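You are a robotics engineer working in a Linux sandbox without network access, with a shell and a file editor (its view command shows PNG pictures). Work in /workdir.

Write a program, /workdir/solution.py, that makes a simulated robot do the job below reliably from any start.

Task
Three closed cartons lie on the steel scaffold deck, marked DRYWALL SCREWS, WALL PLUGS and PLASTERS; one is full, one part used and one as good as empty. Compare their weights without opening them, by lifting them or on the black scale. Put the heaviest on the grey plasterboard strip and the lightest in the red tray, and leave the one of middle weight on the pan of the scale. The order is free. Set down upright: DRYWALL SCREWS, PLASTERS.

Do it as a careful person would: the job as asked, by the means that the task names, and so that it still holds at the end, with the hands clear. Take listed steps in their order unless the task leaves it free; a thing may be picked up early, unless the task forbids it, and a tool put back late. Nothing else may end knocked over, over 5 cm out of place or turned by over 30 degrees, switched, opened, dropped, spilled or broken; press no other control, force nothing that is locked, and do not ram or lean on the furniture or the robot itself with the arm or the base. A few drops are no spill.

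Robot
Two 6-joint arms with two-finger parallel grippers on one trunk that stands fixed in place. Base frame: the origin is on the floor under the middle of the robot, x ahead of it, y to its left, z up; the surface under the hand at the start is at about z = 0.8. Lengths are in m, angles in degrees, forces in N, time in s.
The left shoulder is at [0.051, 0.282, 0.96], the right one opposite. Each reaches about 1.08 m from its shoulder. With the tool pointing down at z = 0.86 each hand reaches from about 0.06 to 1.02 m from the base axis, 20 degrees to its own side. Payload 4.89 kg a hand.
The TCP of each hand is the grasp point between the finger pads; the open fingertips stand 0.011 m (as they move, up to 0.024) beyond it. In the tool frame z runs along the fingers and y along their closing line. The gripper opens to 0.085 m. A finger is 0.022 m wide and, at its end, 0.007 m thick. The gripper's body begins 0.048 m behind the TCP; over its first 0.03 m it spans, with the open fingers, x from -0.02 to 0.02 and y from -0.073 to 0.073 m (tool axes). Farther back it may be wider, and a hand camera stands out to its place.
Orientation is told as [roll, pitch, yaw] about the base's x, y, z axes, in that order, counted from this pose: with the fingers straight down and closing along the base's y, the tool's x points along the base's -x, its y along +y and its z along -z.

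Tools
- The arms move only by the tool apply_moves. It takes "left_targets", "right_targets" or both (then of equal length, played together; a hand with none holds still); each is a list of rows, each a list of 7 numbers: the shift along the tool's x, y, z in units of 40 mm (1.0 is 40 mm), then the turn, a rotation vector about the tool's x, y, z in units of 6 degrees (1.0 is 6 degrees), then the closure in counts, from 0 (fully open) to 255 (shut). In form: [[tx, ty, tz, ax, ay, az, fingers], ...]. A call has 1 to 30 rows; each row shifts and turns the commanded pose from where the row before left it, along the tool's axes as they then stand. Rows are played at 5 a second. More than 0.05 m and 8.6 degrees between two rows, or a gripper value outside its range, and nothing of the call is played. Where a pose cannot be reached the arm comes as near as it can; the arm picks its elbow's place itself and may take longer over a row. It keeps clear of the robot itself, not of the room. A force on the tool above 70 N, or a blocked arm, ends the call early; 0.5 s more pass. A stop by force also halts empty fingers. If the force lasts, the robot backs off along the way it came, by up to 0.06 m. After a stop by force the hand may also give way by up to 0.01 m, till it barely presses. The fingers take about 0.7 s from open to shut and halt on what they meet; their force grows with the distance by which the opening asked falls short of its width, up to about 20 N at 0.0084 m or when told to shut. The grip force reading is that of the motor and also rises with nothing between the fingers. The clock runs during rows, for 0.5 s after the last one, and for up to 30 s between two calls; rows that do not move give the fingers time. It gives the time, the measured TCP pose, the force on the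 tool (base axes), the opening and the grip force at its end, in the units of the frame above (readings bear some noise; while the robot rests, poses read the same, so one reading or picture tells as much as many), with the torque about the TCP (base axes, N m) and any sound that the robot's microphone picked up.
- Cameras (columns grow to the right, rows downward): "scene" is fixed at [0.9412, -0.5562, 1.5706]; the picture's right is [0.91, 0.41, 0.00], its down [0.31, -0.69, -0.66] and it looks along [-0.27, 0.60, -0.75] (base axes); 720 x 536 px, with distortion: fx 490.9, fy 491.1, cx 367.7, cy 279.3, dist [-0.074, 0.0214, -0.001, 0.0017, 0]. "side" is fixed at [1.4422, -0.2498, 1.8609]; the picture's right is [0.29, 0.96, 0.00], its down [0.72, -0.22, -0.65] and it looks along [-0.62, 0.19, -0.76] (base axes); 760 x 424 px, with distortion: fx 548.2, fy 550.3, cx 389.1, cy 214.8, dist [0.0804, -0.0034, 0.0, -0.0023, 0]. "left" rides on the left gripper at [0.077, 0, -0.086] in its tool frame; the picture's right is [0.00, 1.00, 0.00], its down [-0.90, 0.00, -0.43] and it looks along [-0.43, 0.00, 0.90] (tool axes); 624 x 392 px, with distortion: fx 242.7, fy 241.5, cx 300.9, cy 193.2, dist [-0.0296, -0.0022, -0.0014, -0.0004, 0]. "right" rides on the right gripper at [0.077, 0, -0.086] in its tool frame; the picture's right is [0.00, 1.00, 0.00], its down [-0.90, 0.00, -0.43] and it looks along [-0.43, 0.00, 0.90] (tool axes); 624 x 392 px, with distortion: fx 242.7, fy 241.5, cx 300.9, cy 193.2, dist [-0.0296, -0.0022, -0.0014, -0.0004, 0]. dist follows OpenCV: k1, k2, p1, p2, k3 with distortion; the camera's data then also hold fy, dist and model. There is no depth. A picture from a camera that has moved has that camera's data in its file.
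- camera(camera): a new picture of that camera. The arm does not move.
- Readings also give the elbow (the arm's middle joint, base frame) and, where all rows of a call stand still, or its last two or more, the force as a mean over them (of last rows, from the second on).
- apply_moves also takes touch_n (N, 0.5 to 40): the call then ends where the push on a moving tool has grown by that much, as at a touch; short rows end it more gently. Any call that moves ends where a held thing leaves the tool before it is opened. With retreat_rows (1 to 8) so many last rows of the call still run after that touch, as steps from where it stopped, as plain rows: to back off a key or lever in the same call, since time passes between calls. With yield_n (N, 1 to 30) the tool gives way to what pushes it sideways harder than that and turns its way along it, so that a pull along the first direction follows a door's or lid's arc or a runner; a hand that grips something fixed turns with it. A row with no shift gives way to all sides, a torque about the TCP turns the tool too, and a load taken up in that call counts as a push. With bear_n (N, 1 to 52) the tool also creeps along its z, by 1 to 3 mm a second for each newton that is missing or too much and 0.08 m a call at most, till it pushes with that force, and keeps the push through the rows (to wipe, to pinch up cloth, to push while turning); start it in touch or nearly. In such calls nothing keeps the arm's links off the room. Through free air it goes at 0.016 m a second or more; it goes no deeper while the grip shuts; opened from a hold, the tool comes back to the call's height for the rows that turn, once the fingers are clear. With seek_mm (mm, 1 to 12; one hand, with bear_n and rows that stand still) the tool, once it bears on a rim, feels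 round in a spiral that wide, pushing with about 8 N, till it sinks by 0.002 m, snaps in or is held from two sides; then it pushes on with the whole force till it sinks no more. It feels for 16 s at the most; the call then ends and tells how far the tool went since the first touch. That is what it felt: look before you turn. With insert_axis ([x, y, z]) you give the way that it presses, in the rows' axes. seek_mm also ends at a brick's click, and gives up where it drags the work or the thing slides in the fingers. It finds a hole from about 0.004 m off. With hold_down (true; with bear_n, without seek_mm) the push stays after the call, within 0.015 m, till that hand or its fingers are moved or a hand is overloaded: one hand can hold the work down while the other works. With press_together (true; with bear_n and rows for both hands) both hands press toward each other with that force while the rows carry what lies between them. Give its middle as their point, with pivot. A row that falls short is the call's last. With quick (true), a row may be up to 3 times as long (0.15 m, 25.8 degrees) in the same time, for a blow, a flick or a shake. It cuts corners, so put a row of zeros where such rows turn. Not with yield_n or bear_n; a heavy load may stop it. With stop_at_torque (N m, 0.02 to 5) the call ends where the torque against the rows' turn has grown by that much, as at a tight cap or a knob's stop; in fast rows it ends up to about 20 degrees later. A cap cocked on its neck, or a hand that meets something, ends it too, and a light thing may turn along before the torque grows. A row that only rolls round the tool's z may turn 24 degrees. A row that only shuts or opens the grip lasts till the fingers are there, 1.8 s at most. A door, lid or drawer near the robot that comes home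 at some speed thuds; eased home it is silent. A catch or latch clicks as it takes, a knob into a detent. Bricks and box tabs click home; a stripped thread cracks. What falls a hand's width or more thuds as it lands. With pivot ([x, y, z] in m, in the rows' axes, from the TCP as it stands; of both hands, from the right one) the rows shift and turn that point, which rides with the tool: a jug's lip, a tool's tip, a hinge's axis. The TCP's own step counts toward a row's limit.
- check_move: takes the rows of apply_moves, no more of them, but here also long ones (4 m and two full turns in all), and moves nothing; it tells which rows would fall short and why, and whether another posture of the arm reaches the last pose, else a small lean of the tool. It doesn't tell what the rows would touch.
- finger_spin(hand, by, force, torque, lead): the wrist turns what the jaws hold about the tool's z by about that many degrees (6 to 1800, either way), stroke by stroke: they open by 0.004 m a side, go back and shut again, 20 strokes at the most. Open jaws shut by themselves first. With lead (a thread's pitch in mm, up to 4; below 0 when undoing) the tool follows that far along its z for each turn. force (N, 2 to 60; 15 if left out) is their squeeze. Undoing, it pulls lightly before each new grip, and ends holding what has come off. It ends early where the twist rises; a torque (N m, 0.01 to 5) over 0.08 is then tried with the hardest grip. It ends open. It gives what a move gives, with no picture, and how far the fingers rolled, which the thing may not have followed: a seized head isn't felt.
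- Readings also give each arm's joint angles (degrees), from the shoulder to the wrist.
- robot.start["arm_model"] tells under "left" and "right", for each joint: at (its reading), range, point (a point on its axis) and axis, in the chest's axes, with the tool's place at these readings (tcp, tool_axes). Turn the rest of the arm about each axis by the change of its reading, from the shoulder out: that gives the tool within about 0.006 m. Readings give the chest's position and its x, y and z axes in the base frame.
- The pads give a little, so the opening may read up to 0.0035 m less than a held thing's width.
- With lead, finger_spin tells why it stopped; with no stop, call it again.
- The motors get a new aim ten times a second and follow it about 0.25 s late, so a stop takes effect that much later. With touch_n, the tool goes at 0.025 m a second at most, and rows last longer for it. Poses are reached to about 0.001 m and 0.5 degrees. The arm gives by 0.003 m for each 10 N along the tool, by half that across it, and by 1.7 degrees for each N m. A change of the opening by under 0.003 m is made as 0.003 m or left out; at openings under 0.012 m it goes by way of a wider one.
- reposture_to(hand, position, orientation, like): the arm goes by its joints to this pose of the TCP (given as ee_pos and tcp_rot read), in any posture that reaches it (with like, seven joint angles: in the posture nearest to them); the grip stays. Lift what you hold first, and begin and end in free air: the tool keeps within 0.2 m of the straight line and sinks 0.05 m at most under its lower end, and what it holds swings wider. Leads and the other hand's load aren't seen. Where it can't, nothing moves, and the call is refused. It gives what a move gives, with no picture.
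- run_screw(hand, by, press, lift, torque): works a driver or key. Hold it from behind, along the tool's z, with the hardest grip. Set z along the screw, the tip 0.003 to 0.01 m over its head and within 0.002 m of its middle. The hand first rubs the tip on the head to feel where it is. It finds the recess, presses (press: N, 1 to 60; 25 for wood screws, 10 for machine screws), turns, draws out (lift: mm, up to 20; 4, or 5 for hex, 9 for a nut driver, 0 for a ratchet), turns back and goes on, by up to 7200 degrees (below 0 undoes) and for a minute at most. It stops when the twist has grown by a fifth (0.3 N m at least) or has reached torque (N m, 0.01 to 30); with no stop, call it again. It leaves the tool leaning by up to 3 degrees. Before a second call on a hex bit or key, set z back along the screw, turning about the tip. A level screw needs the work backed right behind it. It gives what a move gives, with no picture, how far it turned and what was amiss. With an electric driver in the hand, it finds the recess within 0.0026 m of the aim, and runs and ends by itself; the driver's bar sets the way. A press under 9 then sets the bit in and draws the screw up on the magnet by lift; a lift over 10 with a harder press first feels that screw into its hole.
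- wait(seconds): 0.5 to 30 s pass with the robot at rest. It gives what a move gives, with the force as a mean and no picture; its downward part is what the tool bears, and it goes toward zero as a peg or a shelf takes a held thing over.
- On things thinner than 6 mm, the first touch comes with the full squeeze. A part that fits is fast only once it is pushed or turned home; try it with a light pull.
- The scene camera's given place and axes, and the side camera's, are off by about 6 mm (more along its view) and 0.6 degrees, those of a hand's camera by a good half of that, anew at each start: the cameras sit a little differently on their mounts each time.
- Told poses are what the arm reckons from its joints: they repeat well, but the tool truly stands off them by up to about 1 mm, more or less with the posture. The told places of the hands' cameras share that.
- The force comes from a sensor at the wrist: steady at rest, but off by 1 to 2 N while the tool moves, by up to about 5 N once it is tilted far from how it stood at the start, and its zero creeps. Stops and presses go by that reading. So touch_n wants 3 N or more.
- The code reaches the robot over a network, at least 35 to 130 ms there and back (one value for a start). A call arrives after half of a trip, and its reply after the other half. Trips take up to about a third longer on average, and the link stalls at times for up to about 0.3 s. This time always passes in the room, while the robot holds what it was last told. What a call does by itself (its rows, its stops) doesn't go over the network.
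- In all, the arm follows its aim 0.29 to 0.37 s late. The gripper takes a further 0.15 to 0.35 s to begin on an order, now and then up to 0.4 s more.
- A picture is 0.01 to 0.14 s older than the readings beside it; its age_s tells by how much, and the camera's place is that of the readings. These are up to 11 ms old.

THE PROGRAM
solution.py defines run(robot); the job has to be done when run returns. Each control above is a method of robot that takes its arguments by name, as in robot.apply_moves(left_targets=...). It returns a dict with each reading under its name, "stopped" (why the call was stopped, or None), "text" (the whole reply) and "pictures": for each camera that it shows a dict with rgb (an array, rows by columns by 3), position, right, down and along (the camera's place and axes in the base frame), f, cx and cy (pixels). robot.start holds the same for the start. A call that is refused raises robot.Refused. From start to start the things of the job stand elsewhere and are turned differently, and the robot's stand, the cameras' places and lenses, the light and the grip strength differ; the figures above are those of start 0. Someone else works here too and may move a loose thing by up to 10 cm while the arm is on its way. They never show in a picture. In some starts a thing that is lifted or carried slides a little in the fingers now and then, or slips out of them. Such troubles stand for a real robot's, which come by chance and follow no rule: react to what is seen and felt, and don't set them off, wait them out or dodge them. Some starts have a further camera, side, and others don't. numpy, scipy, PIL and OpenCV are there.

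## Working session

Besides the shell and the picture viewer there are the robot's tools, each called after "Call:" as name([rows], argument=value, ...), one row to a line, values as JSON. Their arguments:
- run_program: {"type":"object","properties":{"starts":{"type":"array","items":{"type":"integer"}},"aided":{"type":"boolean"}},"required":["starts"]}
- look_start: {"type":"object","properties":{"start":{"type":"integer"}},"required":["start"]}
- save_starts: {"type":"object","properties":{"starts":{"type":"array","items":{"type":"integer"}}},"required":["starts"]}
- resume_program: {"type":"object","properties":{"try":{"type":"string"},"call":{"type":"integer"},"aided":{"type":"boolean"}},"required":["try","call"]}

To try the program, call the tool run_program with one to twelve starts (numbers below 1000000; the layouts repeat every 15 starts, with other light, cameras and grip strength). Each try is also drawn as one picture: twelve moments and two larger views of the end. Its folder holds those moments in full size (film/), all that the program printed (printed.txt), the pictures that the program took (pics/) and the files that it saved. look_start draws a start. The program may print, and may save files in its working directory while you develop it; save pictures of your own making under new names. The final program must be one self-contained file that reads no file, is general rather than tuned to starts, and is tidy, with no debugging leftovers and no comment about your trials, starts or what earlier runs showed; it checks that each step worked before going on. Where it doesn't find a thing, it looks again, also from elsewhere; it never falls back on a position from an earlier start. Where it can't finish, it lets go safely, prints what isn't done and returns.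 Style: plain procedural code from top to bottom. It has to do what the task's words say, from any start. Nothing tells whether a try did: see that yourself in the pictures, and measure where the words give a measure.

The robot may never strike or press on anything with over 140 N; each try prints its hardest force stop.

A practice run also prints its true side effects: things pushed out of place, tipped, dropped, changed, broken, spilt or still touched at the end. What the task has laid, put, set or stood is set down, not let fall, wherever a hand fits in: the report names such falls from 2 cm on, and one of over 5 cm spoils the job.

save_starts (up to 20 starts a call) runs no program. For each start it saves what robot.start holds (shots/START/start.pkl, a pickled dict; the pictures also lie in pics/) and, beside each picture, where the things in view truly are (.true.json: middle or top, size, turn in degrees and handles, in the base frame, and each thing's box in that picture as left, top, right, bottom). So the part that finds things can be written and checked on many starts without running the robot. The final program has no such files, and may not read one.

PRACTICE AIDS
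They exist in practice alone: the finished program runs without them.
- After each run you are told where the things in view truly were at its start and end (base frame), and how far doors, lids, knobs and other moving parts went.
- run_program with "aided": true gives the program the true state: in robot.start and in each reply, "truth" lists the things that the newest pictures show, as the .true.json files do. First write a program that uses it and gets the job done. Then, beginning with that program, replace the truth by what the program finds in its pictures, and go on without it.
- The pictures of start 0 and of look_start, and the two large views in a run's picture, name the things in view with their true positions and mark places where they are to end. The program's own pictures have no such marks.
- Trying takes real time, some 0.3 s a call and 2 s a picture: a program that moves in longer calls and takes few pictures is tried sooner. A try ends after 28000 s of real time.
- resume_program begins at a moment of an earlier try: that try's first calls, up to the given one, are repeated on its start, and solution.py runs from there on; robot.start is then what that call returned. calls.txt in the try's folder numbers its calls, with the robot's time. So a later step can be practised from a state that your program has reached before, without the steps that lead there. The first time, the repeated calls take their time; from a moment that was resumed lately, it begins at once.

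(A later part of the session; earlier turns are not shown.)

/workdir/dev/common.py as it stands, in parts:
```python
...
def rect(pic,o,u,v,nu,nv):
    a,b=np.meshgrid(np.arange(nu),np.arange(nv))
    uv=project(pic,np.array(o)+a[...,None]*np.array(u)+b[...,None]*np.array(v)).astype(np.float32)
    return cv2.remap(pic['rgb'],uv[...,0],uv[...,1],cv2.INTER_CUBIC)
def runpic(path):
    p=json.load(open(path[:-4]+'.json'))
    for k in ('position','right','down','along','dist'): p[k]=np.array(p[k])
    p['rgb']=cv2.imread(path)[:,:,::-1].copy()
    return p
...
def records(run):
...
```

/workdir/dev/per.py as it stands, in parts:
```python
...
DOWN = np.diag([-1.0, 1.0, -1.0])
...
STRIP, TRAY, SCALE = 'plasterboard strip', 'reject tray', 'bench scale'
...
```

Call:
run_program(starts=[20,21,22,23,24,25,26,27,28,29,30,31], aided=true)

```text
start 20: the program ran to its end; ended at 5 s after 8 calls; force stops 0; side effects: none; picture: runs/005_start20/film.png
truly, at the start (base frame, m): drywall screw box middle [0.558, 0.021, 0.84], turned 58.0 degrees; plasterboard strip middle [0.823, 0.028, 0.81], turned -122.0 degrees; plaster box middle [0.645, 0.146, 0.83], turned -175.0 degrees; reject tray middle [0.83, -0.24, 0.825], turned 0.0 degrees; wall plug box middle [0.562, -0.17, 0.83], turned 163.0 degrees; bench scale pan top [0.62, 0.338, 0.818], turned 0.0 degrees; angle grinder switch middle [0.544, -0.398, 0.877], turned to -0.0 degrees (shut 0.0, open 60.0); grinder wheel middle [0.635, -0.298, 0.851], turned to -0.0 degrees (shut 0.0, open 360.0); bench scale middle [0.62, 0.32, 0.809], turned 0.0 degrees; screwdriver direction switch middle [0.818, 0.431, 0.855], turned to -0.0 degrees (shut 0.0, open 60.0); cordless screwdriver chuck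 middle [0.746, 0.478, 0.824], turned to -0.0 degrees (shut 0.0, open 360.0); angle grinder middle [0.546, -0.417, 0.836], turned 67.0 degrees; bench scale tare button middle [0.675, 0.234, 0.819], slid to -0.0 (shut 0.0, open 0.002); cordless screwdriver run button middle [0.825, 0.457, 0.824], slid to -0.0 (shut 0.0, open 0.004); cordless screwdriver middle [0.844, 0.443, 0.824], turned 144.0 degrees; battery pack middle [0.486, -0.523, 0.845], turned 67.0 degrees
truly, at the end (base frame, m): drywall screw box middle [0.558, 0.021, 0.84], turned 58.0 degrees; plasterboard strip middle [0.823, 0.028, 0.81], turned -122.0 degrees; plaster box middle [0.645, 0.146, 0.83], turned -175.0 degrees; reject tray middle [0.83, -0.24, 0.825], turned 0.0 degrees; wall plug box middle [0.562, -0.17, 0.83], turned 163.0 degrees; bench scale pan top [0.62, 0.338, 0.818], turned 0.0 degrees; grinder wheel middle [0.635, -0.298, 0.851], turned to -0.0 degrees (shut 0.0, open 360.0); angle grinder switch middle [0.544, -0.398, 0.877], turned to -0.0 degrees (shut 0.0, open 60.0); bench scale tare button middle [0.675, 0.234, 0.819], slid to -0.0 (shut 0.0, open 0.002); angle grinder middle [0.546, -0.417, 0.836], turned 67.0 degrees; bench scale middle [0.62, 0.32, 0.809], turned 0.0 degrees; grinding disc middle [0.722, -0.427, 0.803], turned 30.0 degrees; battery pack middle [0.486, -0.523, 0.845], turned 67.0 degrees; screwdriver direction switch middle [0.818, 0.431, 0.855], turned to -0.0 degrees (shut 0.0, open 60.0)
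truly, parts that move: angle grinder switch turns from 0 (shut) to 60 (open) degrees: -0 at the start, -0 to -0 on the way, -0 at the end; grinder wheel turns from 0 (shut) to 360 (open) degrees: -0 at the start, -0 to -0 on the way, -0 at the end; screwdriver direction switch turns from 0 (shut) to 60 (open) degrees: -0 at the start, -0 to -0 on the way, -0 at the end; cordless screwdriver chuck turns from 0 (shut) to 360 (open) degrees: -0 at the start, -0 to -0 on the way, -0 at the end; bench scale tare button slides from 0 (shut) to 2 (open) mm: -0 at the start, -0 to -0 on the way, -0 at the end; cordless screwdriver run button slides from 0 (shut) to 4 (open) mm: -0 at the start, -0 to -0 on the way, -0 at the end
1 2.3 left survey [0.7796, 0.22, 1.1202] [0.2, -0.1, 0.0] F [-0.1, -0.2, -0.2] w 0.0853 0.1   
4 4.9 left survey [0.5593, 0.2198, 1.1499] [0.0, 0.0, 0.0] F [0.5, 0.1, -0.7] w 0.0853 0.0

start 21: the program ran to its end; ended at 6 s after 8 calls; force stops 0; side effects: none; picture: runs/005_start21/film.png
truly, at the start (base frame, m): drywall screw box middle [0.68, -0.061, 0.84], turned -2.0 degrees; plasterboard strip middle [0.873, -0.072, 0.81], turned -122.0 degrees; plaster box middle [0.718, 0.036, 0.83], turned -88.0 degrees; reject tray middle [0.88, -0.34, 0.825], turned 0.0 degrees; wall plug box middle [0.583, -0.229, 0.83], turned 19.0 degrees; bench scale pan top [0.67, 0.238, 0.818], turned 0.0 degrees; angle grinder switch middle [0.594, -0.498, 0.877], turned to -0.0 degrees (shut 0.0, open 60.0); grinder wheel middle [0.685, -0.398, 0.851], turned to -0.0 degrees (shut 0.0, open 360.0); angle grinder middle [0.596, -0.517, 0.836], turned 67.0 degrees; grinding disc middle [0.772, -0.527, 0.803], turned 30.0 degrees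; battery pack middle [0.536, -0.623, 0.845], turned 67.0 degrees; bench scale middle [0.67, 0.22, 0.809], turned 0.0 degrees; pack A catch middle [0.516, -0.672, 0.844], turned to -0.0 degrees (shut 0.0, open 28.0); bench scale tare button middle [0.725, 0.134, 0.819], slid to -0.0 (shut 0.0, open 0.002); tape measure middle [0.905, -0.554, 0.818], turned -40.0 degrees
truly, at the end (base frame, m): drywall screw box middle [0.68, -0.061, 0.84], turned -2.0 degrees; plasterboard strip middle [0.873, -0.072, 0.81], turned -122.0 degrees; plaster box middle [0.718, 0.036, 0.83], turned -88.0 degrees; reject tray middle [0.88, -0.34, 0.825], turned 0.0 degrees; wall plug box middle [0.583, -0.229, 0.83], turned 19.0 degrees; bench scale pan top [0.67, 0.238, 0.818], turned 0.0 degrees; bench scale middle [0.67, 0.22, 0.809], turned 0.0 degrees; grinder wheel middle [0.685, -0.398, 0.851], turned to -0.0 degrees (shut 0.0, open 360.0); bench scale tare button middle [0.725, 0.134, 0.819], slid to -0.0 (shut 0.0, open 0.002); angle grinder switch middle [0.594, -0.498, 0.877], turned to -0.0 degrees (shut 0.0, open 60.0); angle grinder middle [0.596, -0.517, 0.836], turned 67.0 degrees; cordless screwdriver chuck middle [0.796, 0.378, 0.824], turned to -0.0 degrees (shut 0.0, open 360.0); screwdriver direction switch middle [0.868, 0.331, 0.855], turned to -0.0 degrees (shut 0.0, open 60.0)
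truly, parts that move: angle grinder switch turns from 0 (shut) to 60 (open) degrees: -0 at the start, -0 to -0 on the way, -0 at the end; grinder wheel turns from 0 (shut) to 360 (open) degrees: -0 at the start, -0 to -0 on the way, -0 at the end; pack A catch turns from 0 (shut) to 28 (open) degrees: -0 at the start, -0 to -0 on the way, -0 at the end; bench scale tare button slides from 0 (shut) to 2 (open) mm: -0 at the start, -0 to -0 on the way, -0 at the end; screwdriver direction switch turns from 0 (shut) to 60 (open) degrees: -0 at the start, -0 to -0 on the way, -0 at the end; cordless screwdriver chuck turns from 0 (shut) to 360 (open) degrees: -0 at the start, -0 to -0 on the way, -0 at the end; cordless screwdriver run button slides from 0 (shut) to 4 (open) mm: -0 at the start, -0 to -0 on the way, -0 at the end
1 2.5 left survey [0.7801, 0.2205, 1.1204] [0.0, 0.1, 0.0] F [-0.3, 0.3, 0.0] w 0.0852 0.0   
4 5.2 left survey [0.5594, 0.2201, 1.1505] [0.0, 0.0, 0.0] F [0.3, 0.5, -0.4] w 0.0852 0.0

start 22: the program ran to its end; ended at 5 s after 8 calls; force stops 0; side effects: none; picture: runs/005_start22/film.png
truly, at the start (base frame, m): drywall screw box middle [0.678, 0.023, 0.84], turned -40.0 degrees; plasterboard strip middle [0.873, 0.028, 0.81], turned -122.0 degrees; plaster box middle [0.681, 0.145, 0.83], turned -17.0 degrees; reject tray middle [0.88, -0.24, 0.825], turned 0.0 degrees; wall plug box middle [0.618, -0.123, 0.83], turned -1.0 degrees; bench scale pan top [0.67, 0.338, 0.818], turned 0.0 degrees; grinder wheel middle [0.685, -0.298, 0.851], turned to -0.0 degrees (shut 0.0, open 360.0); angle grinder switch middle [0.594, -0.398, 0.877], turned to -0.0 degrees (shut 0.0, open 60.0); angle grinder middle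 [0.596, -0.417, 0.836], turned 67.0 degrees; bench scale middle [0.67, 0.32, 0.809], turned 0.0 degrees; bench scale tare button middle [0.725, 0.234, 0.819], slid to -0.0 (shut 0.0, open 0.002); battery pack middle [0.536, -0.523, 0.845], turned 67.0 degrees; grinding disc middle [0.772, -0.427, 0.803], turned 30.0 degrees; steel square middle [0.86, -0.064, 0.802], turned -22.0 degrees
truly, at the end (base frame, m): drywall screw box middle [0.678, 0.023, 0.84], turned -40.0 degrees; plasterboard strip middle [0.873, 0.028, 0.81], turned -122.0 degrees; plaster box middle [0.681, 0.145, 0.83], turned -17.0 degrees; reject tray middle [0.88, -0.24, 0.825], turned 0.0 degrees; wall plug box middle [0.618, -0.123, 0.83], turned -1.0 degrees; bench scale pan top [0.67, 0.338, 0.818], turned 0.0 degrees; angle grinder switch middle [0.594, -0.398, 0.877], turned to -0.0 degrees (shut 0.0, open 60.0); grinder wheel middle [0.685, -0.298, 0.851], turned to -0.0 degrees (shut 0.0, open 360.0); angle grinder middle [0.596, -0.417, 0.836], turned 67.0 degrees; bench scale middle [0.67, 0.32, 0.809], turned 0.0 degrees; bench scale tare button middle [0.725, 0.234, 0.819], slid to -0.0 (shut 0.0, open 0.002); battery pack middle [0.536, -0.523, 0.845], turned 67.0 degrees
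truly, parts that move: grinder wheel turns from 0 (shut) to 360 (open) degrees: -0 at the start, -0 to -0 on the way, -0 at the end; angle grinder switch turns from 0 (shut) to 60 (open) degrees: -0 at the start, -0 to -0 on the way, -0 at the end; bench scale tare button slides from 0 (shut) to 2 (open) mm: -0 at the start, -0 to -0 on the way, -0 at the end; screwdriver direction switch turns from 0 (shut) to 60 (open) degrees: -0 at the start, -0 to -0 on the way, -0 at the end; cordless screwdriver run button slides from 0 (shut) to 4 (open) mm: -0 at the start, -0 to -0 on the way, -0 at the end
1 2.5 left survey [0.7799, 0.2204, 1.1205] [-0.1, 0.0, 0.0] F [-1.0, 0.0, -0.7] w 0.0853 0.0   
4 4.9 left survey [0.5594, 0.2203, 1.1506] [-0.1, -0.1, 0.0] F [0.3, 0.3, -1.0] w 0.0853 0.0

start 23: the program ran to its end; ended at 5 s after 8 calls; force stops 0; side effects: none; picture: runs/005_start23/film.png
truly, at the start (base frame, m): drywall screw box middle [0.514, 0.026, 0.84], turned 124.0 degrees; plasterboard strip middle [0.773, 0.028, 0.81], turned -122.0 degrees; plaster box middle [0.515, 0.151, 0.83], turned 9.0 degrees; reject tray middle [0.78, -0.24, 0.825], turned 0.0 degrees; wall plug box middle [0.492, -0.156, 0.83], turned -175.0 degrees; bench scale pan top [0.57, 0.338, 0.818], turned 0.0 degrees; grinder wheel middle [0.585, -0.298, 0.851], turned to -0.0 degrees (shut 0.0, open 360.0); screwdriver direction switch middle [0.768, 0.431, 0.855], turned to -0.0 degrees (shut 0.0, open 60.0); cordless screwdriver chuck middle [0.696, 0.478, 0.824], turned to -0.0 degrees (shut 0.0, open 360.0); bench scale tare button middle [0.625, 0.234, 0.819], slid to -0.0 (shut 0.0, open 0.002); bench scale middle [0.57, 0.32, 0.809], turned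 0.0 degrees; angle grinder switch middle [0.494, -0.398, 0.877], turned to -0.0 degrees (shut 0.0, open 60.0); cordless screwdriver run button middle [0.775, 0.457, 0.824], slid to -0.0 (shut 0.0, open 0.004); cordless screwdriver middle [0.794, 0.443, 0.824], turned 144.0 degrees; angle grinder middle [0.496, -0.417, 0.836], turned 67.0 degrees; steel square middle [0.76, -0.064, 0.802], turned -22.0 degrees
truly, at the end (base frame, m): drywall screw box middle [0.514, 0.026, 0.84], turned 124.0 degrees; plasterboard strip middle [0.773, 0.028, 0.81], turned -122.0 degrees; plaster box middle [0.515, 0.151, 0.83], turned 9.0 degrees; reject tray middle [0.78, -0.24, 0.825], turned 0.0 degrees; wall plug box middle [0.492, -0.156, 0.83], turned -175.0 degrees; bench scale pan top [0.57, 0.338, 0.818], turned 0.0 degrees; grinder wheel middle [0.585, -0.298, 0.851], turned to -0.0 degrees (shut 0.0, open 360.0); angle grinder switch middle [0.494, -0.398, 0.877], turned to -0.0 degrees (shut 0.0, open 60.0); bench scale tare button middle [0.625, 0.234, 0.819], slid to -0.0 (shut 0.0, open 0.002); bench scale middle [0.57, 0.32, 0.809], turned 0.0 degrees; angle grinder middle [0.496, -0.417, 0.836], turned 67.0 degrees; screwdriver direction switch middle [0.768, 0.431, 0.855], turned to -0.0 degrees (shut 0.0, open 60.0); grinding disc middle [0.672, -0.427, 0.803], turned 30.0 degrees; cordless screwdriver chuck middle [0.696, 0.478, 0.824], turned to -0.0 degrees (shut 0.0, open 360.0); steel square middle [0.76, -0.064, 0.802], turned -22.0 degrees; battery pack middle [0.436, -0.523, 0.845], turned 67.0 degrees
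truly, parts that move: grinder wheel turns from 0 (shut) to 360 (open) degrees: -0 at the start, -0 to -0 on the way, -0 at the end; screwdriver direction switch turns from 0 (shut) to 60 (open) degrees: -0 at the start, -0 to -0 on the way, -0 at the end; cordless screwdriver chuck turns from 0 (shut) to 360 (open) degrees: -0 at the start, -0 to -0 on the way, -0 at the end; bench scale tare button slides from 0 (shut) to 2 (open) mm: -0 at the start, -0 to -0 on the way, -0 at the end; angle grinder switch turns from 0 (shut) to 60 (open) degrees: -0 at the start, -0 to -0 on the way, -0 at the end; cordless screwdriver run button slides from 0 (shut) to 4 (open) mm: -0 at the start, -0 to -0 on the way, -0 at the end
1 2.5 left survey [0.7796, 0.2198, 1.1202] [0.0, 0.0, 0.0] F [-0.3, 0.5, -0.2] w 0.0852 0.1   
4 4.9 left survey [0.5592, 0.2204, 1.1504] [0.0, 0.0, 0.0] F [0.2, -0.1, -0.3] w 0.0852 0.0

start 24: the program ran to its end; ended at 5 s after 8 calls; force stops 0; side effects: none; picture: runs/005_start24/film.png
truly, at the start (base frame, m): drywall screw box middle [0.566, -0.026, 0.84], turned -164.0 degrees; plasterboard strip middle [0.823, -0.022, 0.81], turned -122.0 degrees; plaster box middle [0.79, 0.201, 0.83], turned -31.0 degrees; reject tray middle [0.83, -0.29, 0.825], turned 0.0 degrees; wall plug box middle [0.656, -0.186, 0.83], turned -100.0 degrees; bench scale pan top [0.62, 0.288, 0.818], turned 0.0 degrees; bench scale middle [0.62, 0.27, 0.809], turned 0.0 degrees; grinder wheel middle [0.635, -0.348, 0.851], turned to -0.0 degrees (shut 0.0, open 360.0); bench scale tare button middle [0.675, 0.184, 0.819], slid to -0.0 (shut 0.0, open 0.002); angle grinder switch middle [0.544, -0.448, 0.877], turned to -0.0 degrees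 (shut 0.0, open 60.0); angle grinder middle [0.546, -0.467, 0.836], turned 67.0 degrees; screwdriver direction switch middle [0.818, 0.381, 0.855], turned to -0.0 degrees (shut 0.0, open 60.0); cordless screwdriver chuck middle [0.746, 0.428, 0.824], turned to -0.0 degrees (shut 0.0, open 360.0); cordless screwdriver run button middle [0.825, 0.407, 0.824], slid to -0.0 (shut 0.0, open 0.004); cordless screwdriver middle [0.844, 0.393, 0.824], turned 144.0 degrees; grinding disc middle [0.722, -0.477, 0.803], turned 30.0 degrees
truly, at the end (base frame, m): drywall screw box middle [0.566, -0.026, 0.84], turned -164.0 degrees; plasterboard strip middle [0.823, -0.022, 0.81], turned -122.0 degrees; plaster box middle [0.79, 0.201, 0.83], turned -31.0 degrees; reject tray middle [0.83, -0.29, 0.825], turned 0.0 degrees; wall plug box middle [0.656, -0.186, 0.83], turned -100.0 degrees; bench scale pan top [0.62, 0.288, 0.818], turned 0.0 degrees; grinder wheel middle [0.635, -0.348, 0.851], turned to -0.0 degrees (shut 0.0, open 360.0); bench scale middle [0.62, 0.27, 0.809], turned 0.0 degrees; bench scale tare button middle [0.675, 0.184, 0.819], slid to -0.0 (shut 0.0, open 0.002); angle grinder switch middle [0.544, -0.448, 0.877], turned to -0.0 degrees (shut 0.0, open 60.0); angle grinder middle [0.546, -0.467, 0.836], turned 67.0 degrees; screwdriver direction switch middle [0.818, 0.381, 0.855], turned to -0.0 degrees (shut 0.0, open 60.0); cordless screwdriver chuck middle [0.746, 0.428, 0.824], turned to -0.0 degrees (shut 0.0, open 360.0); steel square middle [0.81, -0.114, 0.802], turned -22.0 degrees
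truly, parts that move: grinder wheel turns from 0 (shut) to 360 (open) degrees: -0 at the start, -0 to -0 on the way, -0 at the end; bench scale tare button slides from 0 (shut) to 2 (open) mm: -0 at the start, -0 to -0 on the way, -0 at the end; angle grinder switch turns from 0 (shut) to 60 (open) degrees: -0 at the start, -0 to -0 on the way, -0 at the end; screwdriver direction switch turns from 0 (shut) to 60 (open) degrees: -0 at the start, -0 to -0 on the way, -0 at the end; cordless screwdriver chuck turns from 0 (shut) to 360 (open) degrees: -0 at the start, -0 to -0 on the way, -0 at the end; cordless screwdriver run button slides from 0 (shut) to 4 (open) mm: -0 at the start, -0 to -0 on the way, -0 at the end
1 2.2 left survey [0.7796, 0.2199, 1.1201] [0.0, 0.0, 0.0] F [0.1, 0.3, -0.4] w 0.0852 0.1   
4 4.7 left survey [0.5595, 0.2202, 1.1506] [0.0, -0.1, 0.0] F [0.4, 0.3, 0.2] w 0.0852 0.0

start 25: the program ran to its end; ended at 5 s after 8 calls; force stops 0; side effects: none; picture: runs/005_start25/film.png
truly, at the start (base frame, m): drywall screw box middle [0.526, -0.067, 0.84], turned 175.0 degrees; plasterboard strip middle [0.823, -0.072, 0.81], turned -122.0 degrees; plaster box middle [0.65, 0.02, 0.83], turned 76.0 degrees; reject tray middle [0.83, -0.34, 0.825], turned 0.0 degrees; wall plug box middle [0.533, -0.187, 0.83], turned 97.0 degrees; bench scale pan top [0.62, 0.238, 0.818], turned 0.0 degrees; angle grinder switch middle [0.544, -0.498, 0.877], turned to -0.0 degrees (shut 0.0, open 60.0); grinder wheel middle [0.635, -0.398, 0.851], turned to -0.0 degrees (shut 0.0, open 360.0); angle grinder middle [0.546, -0.517, 0.836], turned 67.0 degrees; bench scale middle [0.62, 0.22, 0.809], turned 0.0 degrees; bench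 scale tare button middle [0.675, 0.134, 0.819], slid to -0.0 (shut 0.0, open 0.002); battery pack middle [0.486, -0.623, 0.845], turned 67.0 degrees; grinding disc middle [0.722, -0.527, 0.803], turned 30.0 degrees; pack A catch middle [0.466, -0.672, 0.844], turned to -0.0 degrees (shut 0.0, open 28.0); cordless screwdriver chuck middle [0.746, 0.378, 0.824], turned to -0.0 degrees (shut 0.0, open 360.0); screwdriver direction switch middle [0.818, 0.331, 0.855], turned to -0.0 degrees (shut 0.0, open 60.0)
truly, at the end (base frame, m): drywall screw box middle [0.526, -0.067, 0.84], turned 175.0 degrees; plasterboard strip middle [0.823, -0.072, 0.81], turned -122.0 degrees; plaster box middle [0.65, 0.02, 0.83], turned 76.0 degrees; reject tray middle [0.83, -0.34, 0.825], turned 0.0 degrees; wall plug box middle [0.533, -0.187, 0.83], turned 97.0 degrees; bench scale pan top [0.62, 0.238, 0.818], turned 0.0 degrees; bench scale middle [0.62, 0.22, 0.809], turned 0.0 degrees; grinder wheel middle [0.635, -0.398, 0.851], turned to -0.0 degrees (shut 0.0, open 360.0); bench scale tare button middle [0.675, 0.134, 0.819], slid to -0.0 (shut 0.0, open 0.002); angle grinder switch middle [0.544, -0.498, 0.877], turned to -0.0 degrees (shut 0.0, open 60.0); angle grinder middle [0.546, -0.517, 0.836], turned 67.0 degrees; cordless screwdriver chuck middle [0.746, 0.378, 0.824], turned to -0.0 degrees (shut 0.0, open 360.0); screwdriver direction switch middle [0.818, 0.331, 0.855], turned to -0.0 degrees (shut 0.0, open 60.0); steel square middle [0.81, -0.164, 0.802], turned -22.0 degrees; cordless screwdriver run button middle [0.825, 0.357, 0.824], slid to -0.0 (shut 0.0, open 0.004)
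truly, parts that move: angle grinder switch turns from 0 (shut) to 60 (open) degrees: -0 at the start, -0 to -0 on the way, -0 at the end; grinder wheel turns from 0 (shut) to 360 (open) degrees: -0 at the start, -0 to -0 on the way, -0 at the end; bench scale tare button slides from 0 (shut) to 2 (open) mm: -0 at the start, -0 to -0 on the way, -0 at the end; pack A catch turns from 0 (shut) to 28 (open) degrees: -0 at the start, -0 to -0 on the way, -0 at the end; cordless screwdriver chuck turns from 0 (shut) to 360 (open) degrees: -0 at the start, -0 to -0 on the way, -0 at the end; screwdriver direction switch turns from 0 (shut) to 60 (open) degrees: -0 at the start, -0 to -0 on the way, -0 at the end; cordless screwdriver run button slides from 0 (shut) to 4 (open) mm: -0 at the start, -0 to -0 on the way, -0 at the end
1 2.7 left survey [0.78, 0.2197, 1.12] [0.0, 0.1, 0.0] F [-0.4, 0.2, -0.1] w 0.0851 0.0   
4 5.1 left survey [0.5593, 0.2198, 1.15] [0.0, 0.0, 0.0] F [-0.1, 0.4, -0.4] w 0.0851 0.1

start 26: the program ran to its end; ended at 5 s after 8 calls; force stops 0; side effects: none; picture: runs/005_start26/film.png
truly, at the start (base frame, m): drywall screw box middle [0.624, -0.051, 0.84], turned -6.0 degrees; plasterboard strip middle [0.823, -0.022, 0.81], turned -122.0 degrees; plaster box middle [0.626, 0.07, 0.83], turned 102.0 degrees; reject tray middle [0.83, -0.29, 0.825], turned 0.0 degrees; wall plug box middle [0.537, -0.182, 0.83], turned 43.0 degrees; bench scale pan top [0.62, 0.288, 0.818], turned 0.0 degrees; bench scale tare button middle [0.675, 0.184, 0.819], slid to -0.0 (shut 0.0, open 0.002); grinder wheel middle [0.635, -0.348, 0.851], turned to -0.0 degrees (shut 0.0, open 360.0); bench scale middle [0.62, 0.27,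 0.809], turned 0.0 degrees; angle grinder switch middle [0.544, -0.448, 0.877], turned to -0.0 degrees (shut 0.0, open 60.0); angle grinder middle [0.546, -0.467, 0.836], turned 67.0 degrees; battery pack middle [0.486, -0.573, 0.845], turned 67.0 degrees; screwdriver direction switch middle [0.818, 0.381, 0.855], turned to -0.0 degrees (shut 0.0, open 60.0); grinding disc middle [0.722, -0.477, 0.803], turned 30.0 degrees; cordless screwdriver chuck middle [0.746, 0.428, 0.824], turned to -0.0 degrees (shut 0.0, open 360.0); steel square middle [0.81, -0.114, 0.802], turned -22.0 degrees
truly, at the end (base frame, m): drywall screw box middle [0.624, -0.051, 0.84], turned -6.0 degrees; plasterboard strip middle [0.823, -0.022, 0.81], turned -122.0 degrees; plaster box middle [0.626, 0.07, 0.83], turned 102.0 degrees; reject tray middle [0.83, -0.29, 0.825], turned 0.0 degrees; wall plug box middle [0.537, -0.182, 0.83], turned 43.0 degrees; bench scale pan top [0.62, 0.288, 0.818], turned 0.0 degrees; grinder wheel middle [0.635, -0.348, 0.851], turned to -0.0 degrees (shut 0.0, open 360.0); bench scale middle [0.62, 0.27, 0.809], turned 0.0 degrees; bench scale tare button middle [0.675, 0.184, 0.819], slid to -0.0 (shut 0.0, open 0.002); angle grinder switch middle [0.544, -0.448, 0.877], turned to -0.0 degrees (shut 0.0, open 60.0); angle grinder middle [0.546, -0.467, 0.836], turned 67.0 degrees; screwdriver direction switch middle [0.818, 0.381, 0.855], turned to -0.0 degrees (shut 0.0, open 60.0); cordless screwdriver chuck middle [0.746, 0.428, 0.824], turned to -0.0 degrees (shut 0.0, open 360.0); steel square middle [0.81, -0.114, 0.802], turned -22.0 degrees
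truly, parts that move: bench scale tare button slides from 0 (shut) to 2 (open) mm: -0 at the start, -0 to -0 on the way, -0 at the end; grinder wheel turns from 0 (shut) to 360 (open) degrees: -0 at the start, -0 to -0 on the way, -0 at the end; angle grinder switch turns from 0 (shut) to 60 (open) degrees: -0 at the start, -0 to -0 on the way, -0 at the end; screwdriver direction switch turns from 0 (shut) to 60 (open) degrees: -0 at the start, -0 to -0 on the way, -0 at the end; cordless screwdriver chuck turns from 0 (shut) to 360 (open) degrees: -0 at the start, -0 to -0 on the way, -0 at the end; cordless screwdriver run button slides from 0 (shut) to 4 (open) mm: -0 at the start, -0 to -0 on the way, -0 at the end
1 2.6 left survey [0.78, 0.2199, 1.1203] [0.0, 0.0, 0.1] F [0.5, -0.2, -0.3] w 0.0852 0.1   
4 5.1 left survey [0.5594, 0.2195, 1.1502] [0.1, -0.1, 0.1] F [0.7, -0.5, 0.4] w 0.0852 0.1

start 27: the program ran to its end; ended at 6 s after 8 calls; force stops 0; side effects: none; picture: runs/005_start27/film.png
truly, at the start (base frame, m): drywall screw box middle [0.603, -0.026, 0.84], turned 33.0 degrees; plasterboard strip middle [0.873, -0.072, 0.81], turned -122.0 degrees; plaster box middle [0.825, 0.139, 0.83], turned 97.0 degrees; reject tray middle [0.827, -0.348, 0.825], turned 179.0 degrees; wall plug box middle [0.574, -0.202, 0.83], turned 89.0 degrees; bench scale pan top [0.67, 0.238, 0.818], turned 0.0 degrees; grinder wheel middle [0.685, -0.398, 0.851], turned to -0.0 degrees (shut 0.0, open 360.0); angle grinder switch middle [0.594, -0.498, 0.877], turned to -0.0 degrees (shut 0.0, open 60.0); angle grinder middle [0.596, -0.517, 0.836], turned 67.0 degrees; bench scale middle [0.67, 0.22, 0.809], turned 0.0 degrees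; bench scale tare button middle [0.725, 0.134, 0.819], slid to -0.0 (shut 0.0, open 0.002); grinding disc middle [0.772, -0.527, 0.803], turned 30.0 degrees; battery pack middle [0.536, -0.623, 0.845], turned 67.0 degrees; steel square middle [0.86, -0.164, 0.802], turned -22.0 degrees; cordless screwdriver chuck middle [0.796, 0.378, 0.824], turned to -0.0 degrees (shut 0.0, open 360.0)
truly, at the end (base frame, m): drywall screw box middle [0.603, -0.026, 0.84], turned 33.0 degrees; plasterboard strip middle [0.873, -0.072, 0.81], turned -122.0 degrees; plaster box middle [0.825, 0.139, 0.83], turned 97.0 degrees; reject tray middle [0.827, -0.348, 0.825], turned 179.0 degrees; wall plug box middle [0.574, -0.202, 0.83], turned 89.0 degrees; bench scale pan top [0.67, 0.238, 0.818], turned 0.0 degrees; bench scale middle [0.67, 0.22, 0.809], turned 0.0 degrees; grinder wheel middle [0.685, -0.398, 0.851], turned to -0.0 degrees (shut 0.0, open 360.0); bench scale tare button middle [0.725, 0.134, 0.819], slid to -0.0 (shut 0.0, open 0.002); angle grinder switch middle [0.594, -0.498, 0.877], turned to -0.0 degrees (shut 0.0, open 60.0); angle grinder middle [0.596, -0.517, 0.836], turned 67.0 degrees; cordless screwdriver chuck middle [0.796, 0.378, 0.824], turned to -0.0 degrees (shut 0.0, open 360.0); screwdriver direction switch middle [0.868, 0.331, 0.855], turned to -0.0 degrees (shut 0.0, open 60.0)
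truly, parts that move: grinder wheel turns from 0 (shut) to 360 (open) degrees: -0 at the start, -0 to -0 on the way, -0 at the end; angle grinder switch turns from 0 (shut) to 60 (open) degrees: -0 at the start, -0 to -0 on the way, -0 at the end; bench scale tare button slides from 0 (shut) to 2 (open) mm: -0 at the start, -0 to -0 on the way, -0 at the end; cordless screwdriver chuck turns from 0 (shut) to 360 (open) degrees: -0 at the start, -0 to -0 on the way, -0 at the end; screwdriver direction switch turns from 0 (shut) to 60 (open) degrees: -0 at the start, -0 to -0 on the way, -0 at the end; cordless screwdriver run button slides from 0 (shut) to 4 (open) mm: -0 at the start, -0 to -0 on the way, -0 at the end
1 2.5 left survey [0.7792, 0.2202, 1.1198] [0.0, 0.0, 0.1] F [-0.2, 0.0, 0.7] w 0.0852 0.0   
4 5.2 left survey [0.559, 0.2201, 1.1499] [0.0, -0.1, 0.1] F [0.4, 0.0, 0.4] w 0.0852 0.0

start 28: the program ran to its end; ended at 5 s after 8 calls; force stops 0; side effects: none; picture: runs/005_start28/film.png
truly, at the start (base frame, m): drywall screw box middle [0.615, -0.007, 0.84], turned -140.0 degrees; plasterboard strip middle [0.873, -0.022, 0.81], turned -122.0 degrees; plaster box middle [0.65, 0.1, 0.83], turned 0.0 degrees; reject tray middle [0.88, -0.29, 0.825], turned 0.0 degrees; wall plug box middle [0.63, -0.183, 0.83], turned 117.0 degrees; bench scale pan top [0.67, 0.288, 0.818], turned 0.0 degrees; angle grinder switch middle [0.594, -0.448, 0.877], turned to -0.0 degrees (shut 0.0, open 60.0); grinder wheel middle [0.685, -0.348, 0.851], turned to -0.0 degrees (shut 0.0, open 360.0); angle grinder middle [0.596, -0.467, 0.836], turned 67.0 degrees; bench scale middle [0.67, 0.27, 0.809], turned 0.0 degrees; bench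 scale tare button middle [0.725, 0.184, 0.819], slid to -0.0 (shut 0.0, open 0.002); cordless screwdriver chuck middle [0.796, 0.428, 0.824], turned to -0.0 degrees (shut 0.0, open 360.0); screwdriver direction switch middle [0.868, 0.381, 0.855], turned to -0.0 degrees (shut 0.0, open 60.0); battery pack middle [0.536, -0.573, 0.845], turned 67.0 degrees; grinding disc middle [0.772, -0.477, 0.803], turned 30.0 degrees; cordless screwdriver run button middle [0.875, 0.407, 0.824], slid to -0.0 (shut 0.0, open 0.004)
truly, at the end (base frame, m): drywall screw box middle [0.615, -0.007, 0.84], turned -140.0 degrees; plasterboard strip middle [0.873, -0.022, 0.81], turned -122.0 degrees; plaster box middle [0.65, 0.1, 0.83], turned 0.0 degrees; reject tray middle [0.88, -0.29, 0.825], turned 0.0 degrees; wall plug box middle [0.63, -0.183, 0.83], turned 117.0 degrees; bench scale pan top [0.67, 0.288, 0.818], turned 0.0 degrees; grinder wheel middle [0.685, -0.348, 0.851], turned to -0.0 degrees (shut 0.0, open 360.0); angle grinder switch middle [0.594, -0.448, 0.877], turned to -0.0 degrees (shut 0.0, open 60.0); bench scale middle [0.67, 0.27, 0.809], turned 0.0 degrees; bench scale tare button middle [0.725, 0.184, 0.819], slid to -0.0 (shut 0.0, open 0.002); angle grinder middle [0.596, -0.467, 0.836], turned 67.0 degrees
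truly, parts that move: angle grinder switch turns from 0 (shut) to 60 (open) degrees: -0 at the start, -0 to -0 on the way, -0 at the end; grinder wheel turns from 0 (shut) to 360 (open) degrees: -0 at the start, -0 to -0 on the way, -0 at the end; bench scale tare button slides from 0 (shut) to 2 (open) mm: -0 at the start, -0 to -0 on the way, -0 at the end; cordless screwdriver chuck turns from 0 (shut) to 360 (open) degrees: -0 at the start, -0 to -0 on the way, -0 at the end; screwdriver direction switch turns from 0 (shut) to 60 (open) degrees: -0 at the start, -0 to -0 on the way, -0 at the end; cordless screwdriver run button slides from 0 (shut) to 4 (open) mm: -0 at the start, -0 to -0 on the way, -0 at the end
1 2.3 left survey [0.7797, 0.2196, 1.1204] [0.0, 0.0, 0.0] F [-0.3, 0.1, -0.6] w 0.0852 0.1   
4 4.7 left survey [0.5594, 0.2204, 1.1502] [0.0, -0.1, 0.0] F [0.1, 0.6, -0.3] w 0.0852 0.0

start 29: the program ran to its end; ended at 6 s after 8 calls; force stops 0; side effects: none; picture: runs/005_start29/film.png
truly, at the start (base frame, m): drywall screw box middle [0.591, 0.01, 0.84], turned -176.0 degrees; plasterboard strip middle [0.873, -0.022, 0.81], turned -122.0 degrees; plaster box middle [0.722, 0.033, 0.83], turned 71.0 degrees; reject tray middle [0.88, -0.29, 0.825], turned 0.0 degrees; wall plug box middle [0.677, -0.155, 0.83], turned -29.0 degrees; bench scale pan top [0.67, 0.288, 0.818], turned 0.0 degrees; bench scale middle [0.67, 0.27, 0.809], turned 0.0 degrees; bench scale tare button middle [0.725, 0.184, 0.819], slid to -0.0 (shut 0.0, open 0.002); angle grinder switch middle [0.594, -0.448, 0.877], turned to -0.0 degrees (shut 0.0, open 60.0); grinder wheel middle [0.685, -0.348, 0.851], turned to -0.0 degrees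 (shut 0.0, open 360.0); angle grinder middle [0.596, -0.467, 0.836], turned 67.0 degrees; battery pack middle [0.536, -0.573, 0.845], turned 67.0 degrees; cordless screwdriver chuck middle [0.796, 0.428, 0.824], turned to -0.0 degrees (shut 0.0, open 360.0)
truly, at the end (base frame, m): drywall screw box middle [0.591, 0.01, 0.84], turned -176.0 degrees; plasterboard strip middle [0.873, -0.022, 0.81], turned -122.0 degrees; plaster box middle [0.722, 0.033, 0.83], turned 71.0 degrees; reject tray middle [0.88, -0.29, 0.825], turned 0.0 degrees; wall plug box middle [0.677, -0.155, 0.83], turned -29.0 degrees; bench scale pan top [0.67, 0.288, 0.818], turned 0.0 degrees; grinder wheel middle [0.685, -0.348, 0.851], turned to -0.0 degrees (shut 0.0, open 360.0); angle grinder switch middle [0.594, -0.448, 0.877], turned to -0.0 degrees (shut 0.0, open 60.0); bench scale middle [0.67, 0.27, 0.809], turned 0.0 degrees; bench scale tare button middle [0.725, 0.184, 0.819], slid to -0.0 (shut 0.0, open 0.002); angle grinder middle [0.596, -0.467, 0.836], turned 67.0 degrees
truly, parts that move: bench scale tare button slides from 0 (shut) to 2 (open) mm: -0 at the start, -0 to -0 on the way, -0 at the end; angle grinder switch turns from 0 (shut) to 60 (open) degrees: -0 at the start, -0 to -0 on the way, -0 at the end; grinder wheel turns from 0 (shut) to 360 (open) degrees: -0 at the start, -0 to -0 on the way, -0 at the end; cordless screwdriver chuck turns from 0 (shut) to 360 (open) degrees: -0 at the start, -0 to -0 on the way, -0 at the end; screwdriver direction switch turns from 0 (shut) to 60 (open) degrees: -0 at the start, -0 to -0 on the way, -0 at the end; cordless screwdriver run button slides from 0 (shut) to 4 (open) mm: -0 at the start, -0 to -0 on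 the way, -0 at the end
1 2.8 left survey [0.7798, 0.2205, 1.1198] [0.0, 0.0, 0.1] F [-1.0, -0.4, -0.4] w 0.0853 0.0   
4 5.3 left survey [0.559, 0.2199, 1.15] [0.0, -0.1, 0.1] F [0.8, -0.1, 0.0] w 0.0853 0.0

start 30: the program ran to its end; ended at 5 s after 8 calls; force stops 0; side effects: none; picture: runs/005_start30/film.png
truly, at the start (base frame, m): drywall screw box middle [0.676, -0.043, 0.84], turned -178.0 degrees; plasterboard strip middle [0.873, -0.022, 0.81], turned -122.0 degrees; plaster box middle [0.571, 0.085, 0.83], turned 172.0 degrees; reject tray middle [0.88, -0.29, 0.825], turned 0.0 degrees; wall plug box middle [0.686, -0.217, 0.83], turned -90.0 degrees; bench scale pan top [0.67, 0.288, 0.818], turned 0.0 degrees; angle grinder switch middle [0.594, -0.448, 0.877], turned to -0.0 degrees (shut 0.0, open 60.0); grinder wheel middle [0.685, -0.348, 0.851], turned to -0.0 degrees (shut 0.0, open 360.0); bench scale middle [0.67, 0.27, 0.809], turned 0.0 degrees; bench scale tare button middle [0.725, 0.184, 0.819], slid to -0.0 (shut 0.0, open 0.002); angle grinder middle [0.596, -0.467, 0.836], turned 67.0 degrees; battery pack middle [0.536, -0.573, 0.845], turned 67.0 degrees; grinding disc middle [0.772, -0.477, 0.803], turned 30.0 degrees; pack A catch middle [0.516, -0.622, 0.844], turned to -0.0 degrees (shut 0.0, open 28.0); screwdriver direction switch middle [0.868, 0.381, 0.855], turned to -0.0 degrees (shut 0.0, open 60.0); cordless screwdriver chuck middle [0.796, 0.428, 0.824], turned to -0.0 degrees (shut 0.0, open 360.0)
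truly, at the end (base frame, m): drywall screw box middle [0.676, -0.043, 0.84], turned -178.0 degrees; plasterboard strip middle [0.873, -0.022, 0.81], turned -122.0 degrees; plaster box middle [0.571, 0.085, 0.83], turned 172.0 degrees; reject tray middle [0.88, -0.29, 0.825], turned 0.0 degrees; wall plug box middle [0.686, -0.217, 0.83], turned -90.0 degrees; bench scale pan top [0.67, 0.288, 0.818], turned 0.0 degrees; grinder wheel middle [0.685, -0.348, 0.851], turned to -0.0 degrees (shut 0.0, open 360.0); angle grinder switch middle [0.594, -0.448, 0.877], turned to -0.0 degrees (shut 0.0, open 60.0); bench scale middle [0.67, 0.27, 0.809], turned 0.0 degrees; bench scale tare button middle [0.725, 0.184, 0.819], slid to -0.0 (shut 0.0, open 0.002); angle grinder middle [0.596, -0.467, 0.836], turned 67.0 degrees
truly, parts that move: angle grinder switch turns from 0 (shut) to 60 (open) degrees: -0 at the start, -0 to -0 on the way, -0 at the end; grinder wheel turns from 0 (shut) to 360 (open) degrees: -0 at the start, -0 to -0 on the way, -0 at the end; bench scale tare button slides from 0 (shut) to 2 (open) mm: -0 at the start, -0 to -0 on the way, -0 at the end; pack A catch turns from 0 (shut) to 28 (open) degrees: -0 at the start, -0 to -0 on the way, -0 at the end; screwdriver direction switch turns from 0 (shut) to 60 (open) degrees: -0 at the start, -0 to -0 on the way, -0 at the end; cordless screwdriver chuck turns from 0 (shut) to 360 (open) degrees: -0 at the start, -0 to -0 on the way, -0 at the end; cordless screwdriver run button slides from 0 (shut) to 4 (open) mm: -0 at the start, -0 to -0 on the way, -0 at the end
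1 2.2 left survey [0.7799, 0.2207, 1.1193] [0.0, 0.0, 0.0] F [-0.1, -0.2, 0.2] w 0.0853 0.2   
4 4.9 left survey [0.5597, 0.2199, 1.1503] [0.0, -0.1, 0.0] F [0.0, 0.0, 0.1] w 0.0853 0.0

start 31: the program ran to its end; ended at 6 s after 8 calls; force stops 0; side effects: none; picture: runs/005_start31/film.png
truly, at the start (base frame, m): drywall screw box middle [0.64, 0.02, 0.84], turned 0.0 degrees; plasterboard strip middle [0.873, 0.028, 0.81], turned -122.0 degrees; plaster box middle [0.58, 0.119, 0.83], turned 35.0 degrees; reject tray middle [0.88, -0.24, 0.825], turned 0.0 degrees; wall plug box middle [0.696, -0.095, 0.83], turned -3.0 degrees; bench scale pan top [0.67, 0.338, 0.818], turned 0.0 degrees; angle grinder switch middle [0.594, -0.398, 0.877], turned to -0.0 degrees (shut 0.0, open 60.0); grinder wheel middle [0.685, -0.298, 0.851], turned to -0.0 degrees (shut 0.0, open 360.0); angle grinder middle [0.596, -0.417, 0.836], turned 67.0 degrees; battery pack middle [0.536, -0.523, 0.845], turned 67.0 degrees; bench scale middle [0.67, 0.32, 0.809], turned 0.0 degrees; pack A catch middle [0.516, -0.572, 0.844], turned to -0.0 degrees (shut 0.0, open 28.0); bench scale tare button middle [0.725, 0.234, 0.819], slid to -0.0 (shut 0.0, open 0.002); grinding disc middle [0.772, -0.427, 0.803], turned 30.0 degrees
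truly, at the end (base frame, m): drywall screw box middle [0.64, 0.02, 0.84], turned 0.0 degrees; plasterboard strip middle [0.873, 0.028, 0.81], turned -122.0 degrees; plaster box middle [0.58, 0.119, 0.83], turned 35.0 degrees; reject tray middle [0.88, -0.24, 0.825], turned 0.0 degrees; wall plug box middle [0.696, -0.095, 0.83], turned -3.0 degrees; bench scale pan top [0.67, 0.338, 0.818], turned 0.0 degrees; angle grinder switch middle [0.594, -0.398, 0.877], turned to -0.0 degrees (shut 0.0, open 60.0); grinder wheel middle [0.685, -0.298, 0.851], turned to -0.0 degrees (shut 0.0, open 360.0); angle grinder middle [0.596, -0.417, 0.836], turned 67.0 degrees; bench scale middle [0.67, 0.32, 0.809], turned 0.0 degrees; bench scale tare button middle [0.725, 0.234, 0.819], slid to -0.0 (shut 0.0, open 0.002); battery pack middle [0.536, -0.523, 0.845], turned 67.0 degrees
truly, parts that move: angle grinder switch turns from 0 (shut) to 60 (open) degrees: -0 at the start, -0 to -0 on the way, -0 at the end; grinder wheel turns from 0 (shut) to 360 (open) degrees: -0 at the start, -0 to -0 on the way, -0 at the end; pack A catch turns from 0 (shut) to 28 (open) degrees: -0 at the start, -0 to -0 on the way, -0 at the end; bench scale tare button slides from 0 (shut) to 2 (open) mm: -0 at the start, -0 to -0 on the way, -0 at the end; screwdriver direction switch turns from 0 (shut) to 60 (open) degrees: -0 at the start, -0 to -0 on the way, -0 at the end; cordless screwdriver run button slides from 0 (shut) to 4 (open) mm: -0 at the start, -0 to -0 on the way, -0 at the end
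1 2.7 left survey [0.7802, 0.2198, 1.1187] [0.1, 0.2, -0.1] F [-0.5, 0.2, 0.0] w 0.0853 0.0   
4 5.2 left survey [0.5597, 0.2198, 1.1498] [0.1, 0.1, -0.1] F [-0.1, -0.2, 0.3] w 0.0853 0.0
```

```bash
cd /workdir/dev; cat > t2.py <<'E'
from common import *
from per import *
def hp(l,h): return np.array(l[h+'_ee_pos']),Rotation.from_euler('xyz',l[h+'_tcp_rot'],degrees=True).as_matrix()@DOWN
rows=[]
for s in (20,21,22,23,26,28):
    L=records('../runs/005_start%d'%s)
    T=L[-1]['true']; tiles=[]
    for name,z,ls in ((SCALE,.818,(2,4,5)),(STRIP,.816,(2,3,4)),(TRAY,.825,(3,4))):
        c=T[name]['centre']
        for i in ls:
            if i>=len(L): i=0
            tiles.append(rect(runpic(L[i]['file']),(c[0]-.16,c[1]+.16,z),(.002,0,0),(0,-.002,0),160,160))
    rows.append(np.hstack(tiles))
cv2.imwrite('a.jpg',np.vstack(rows)[:,:,::-1])
E
python3 t2.py
```

```text
(no output)
```

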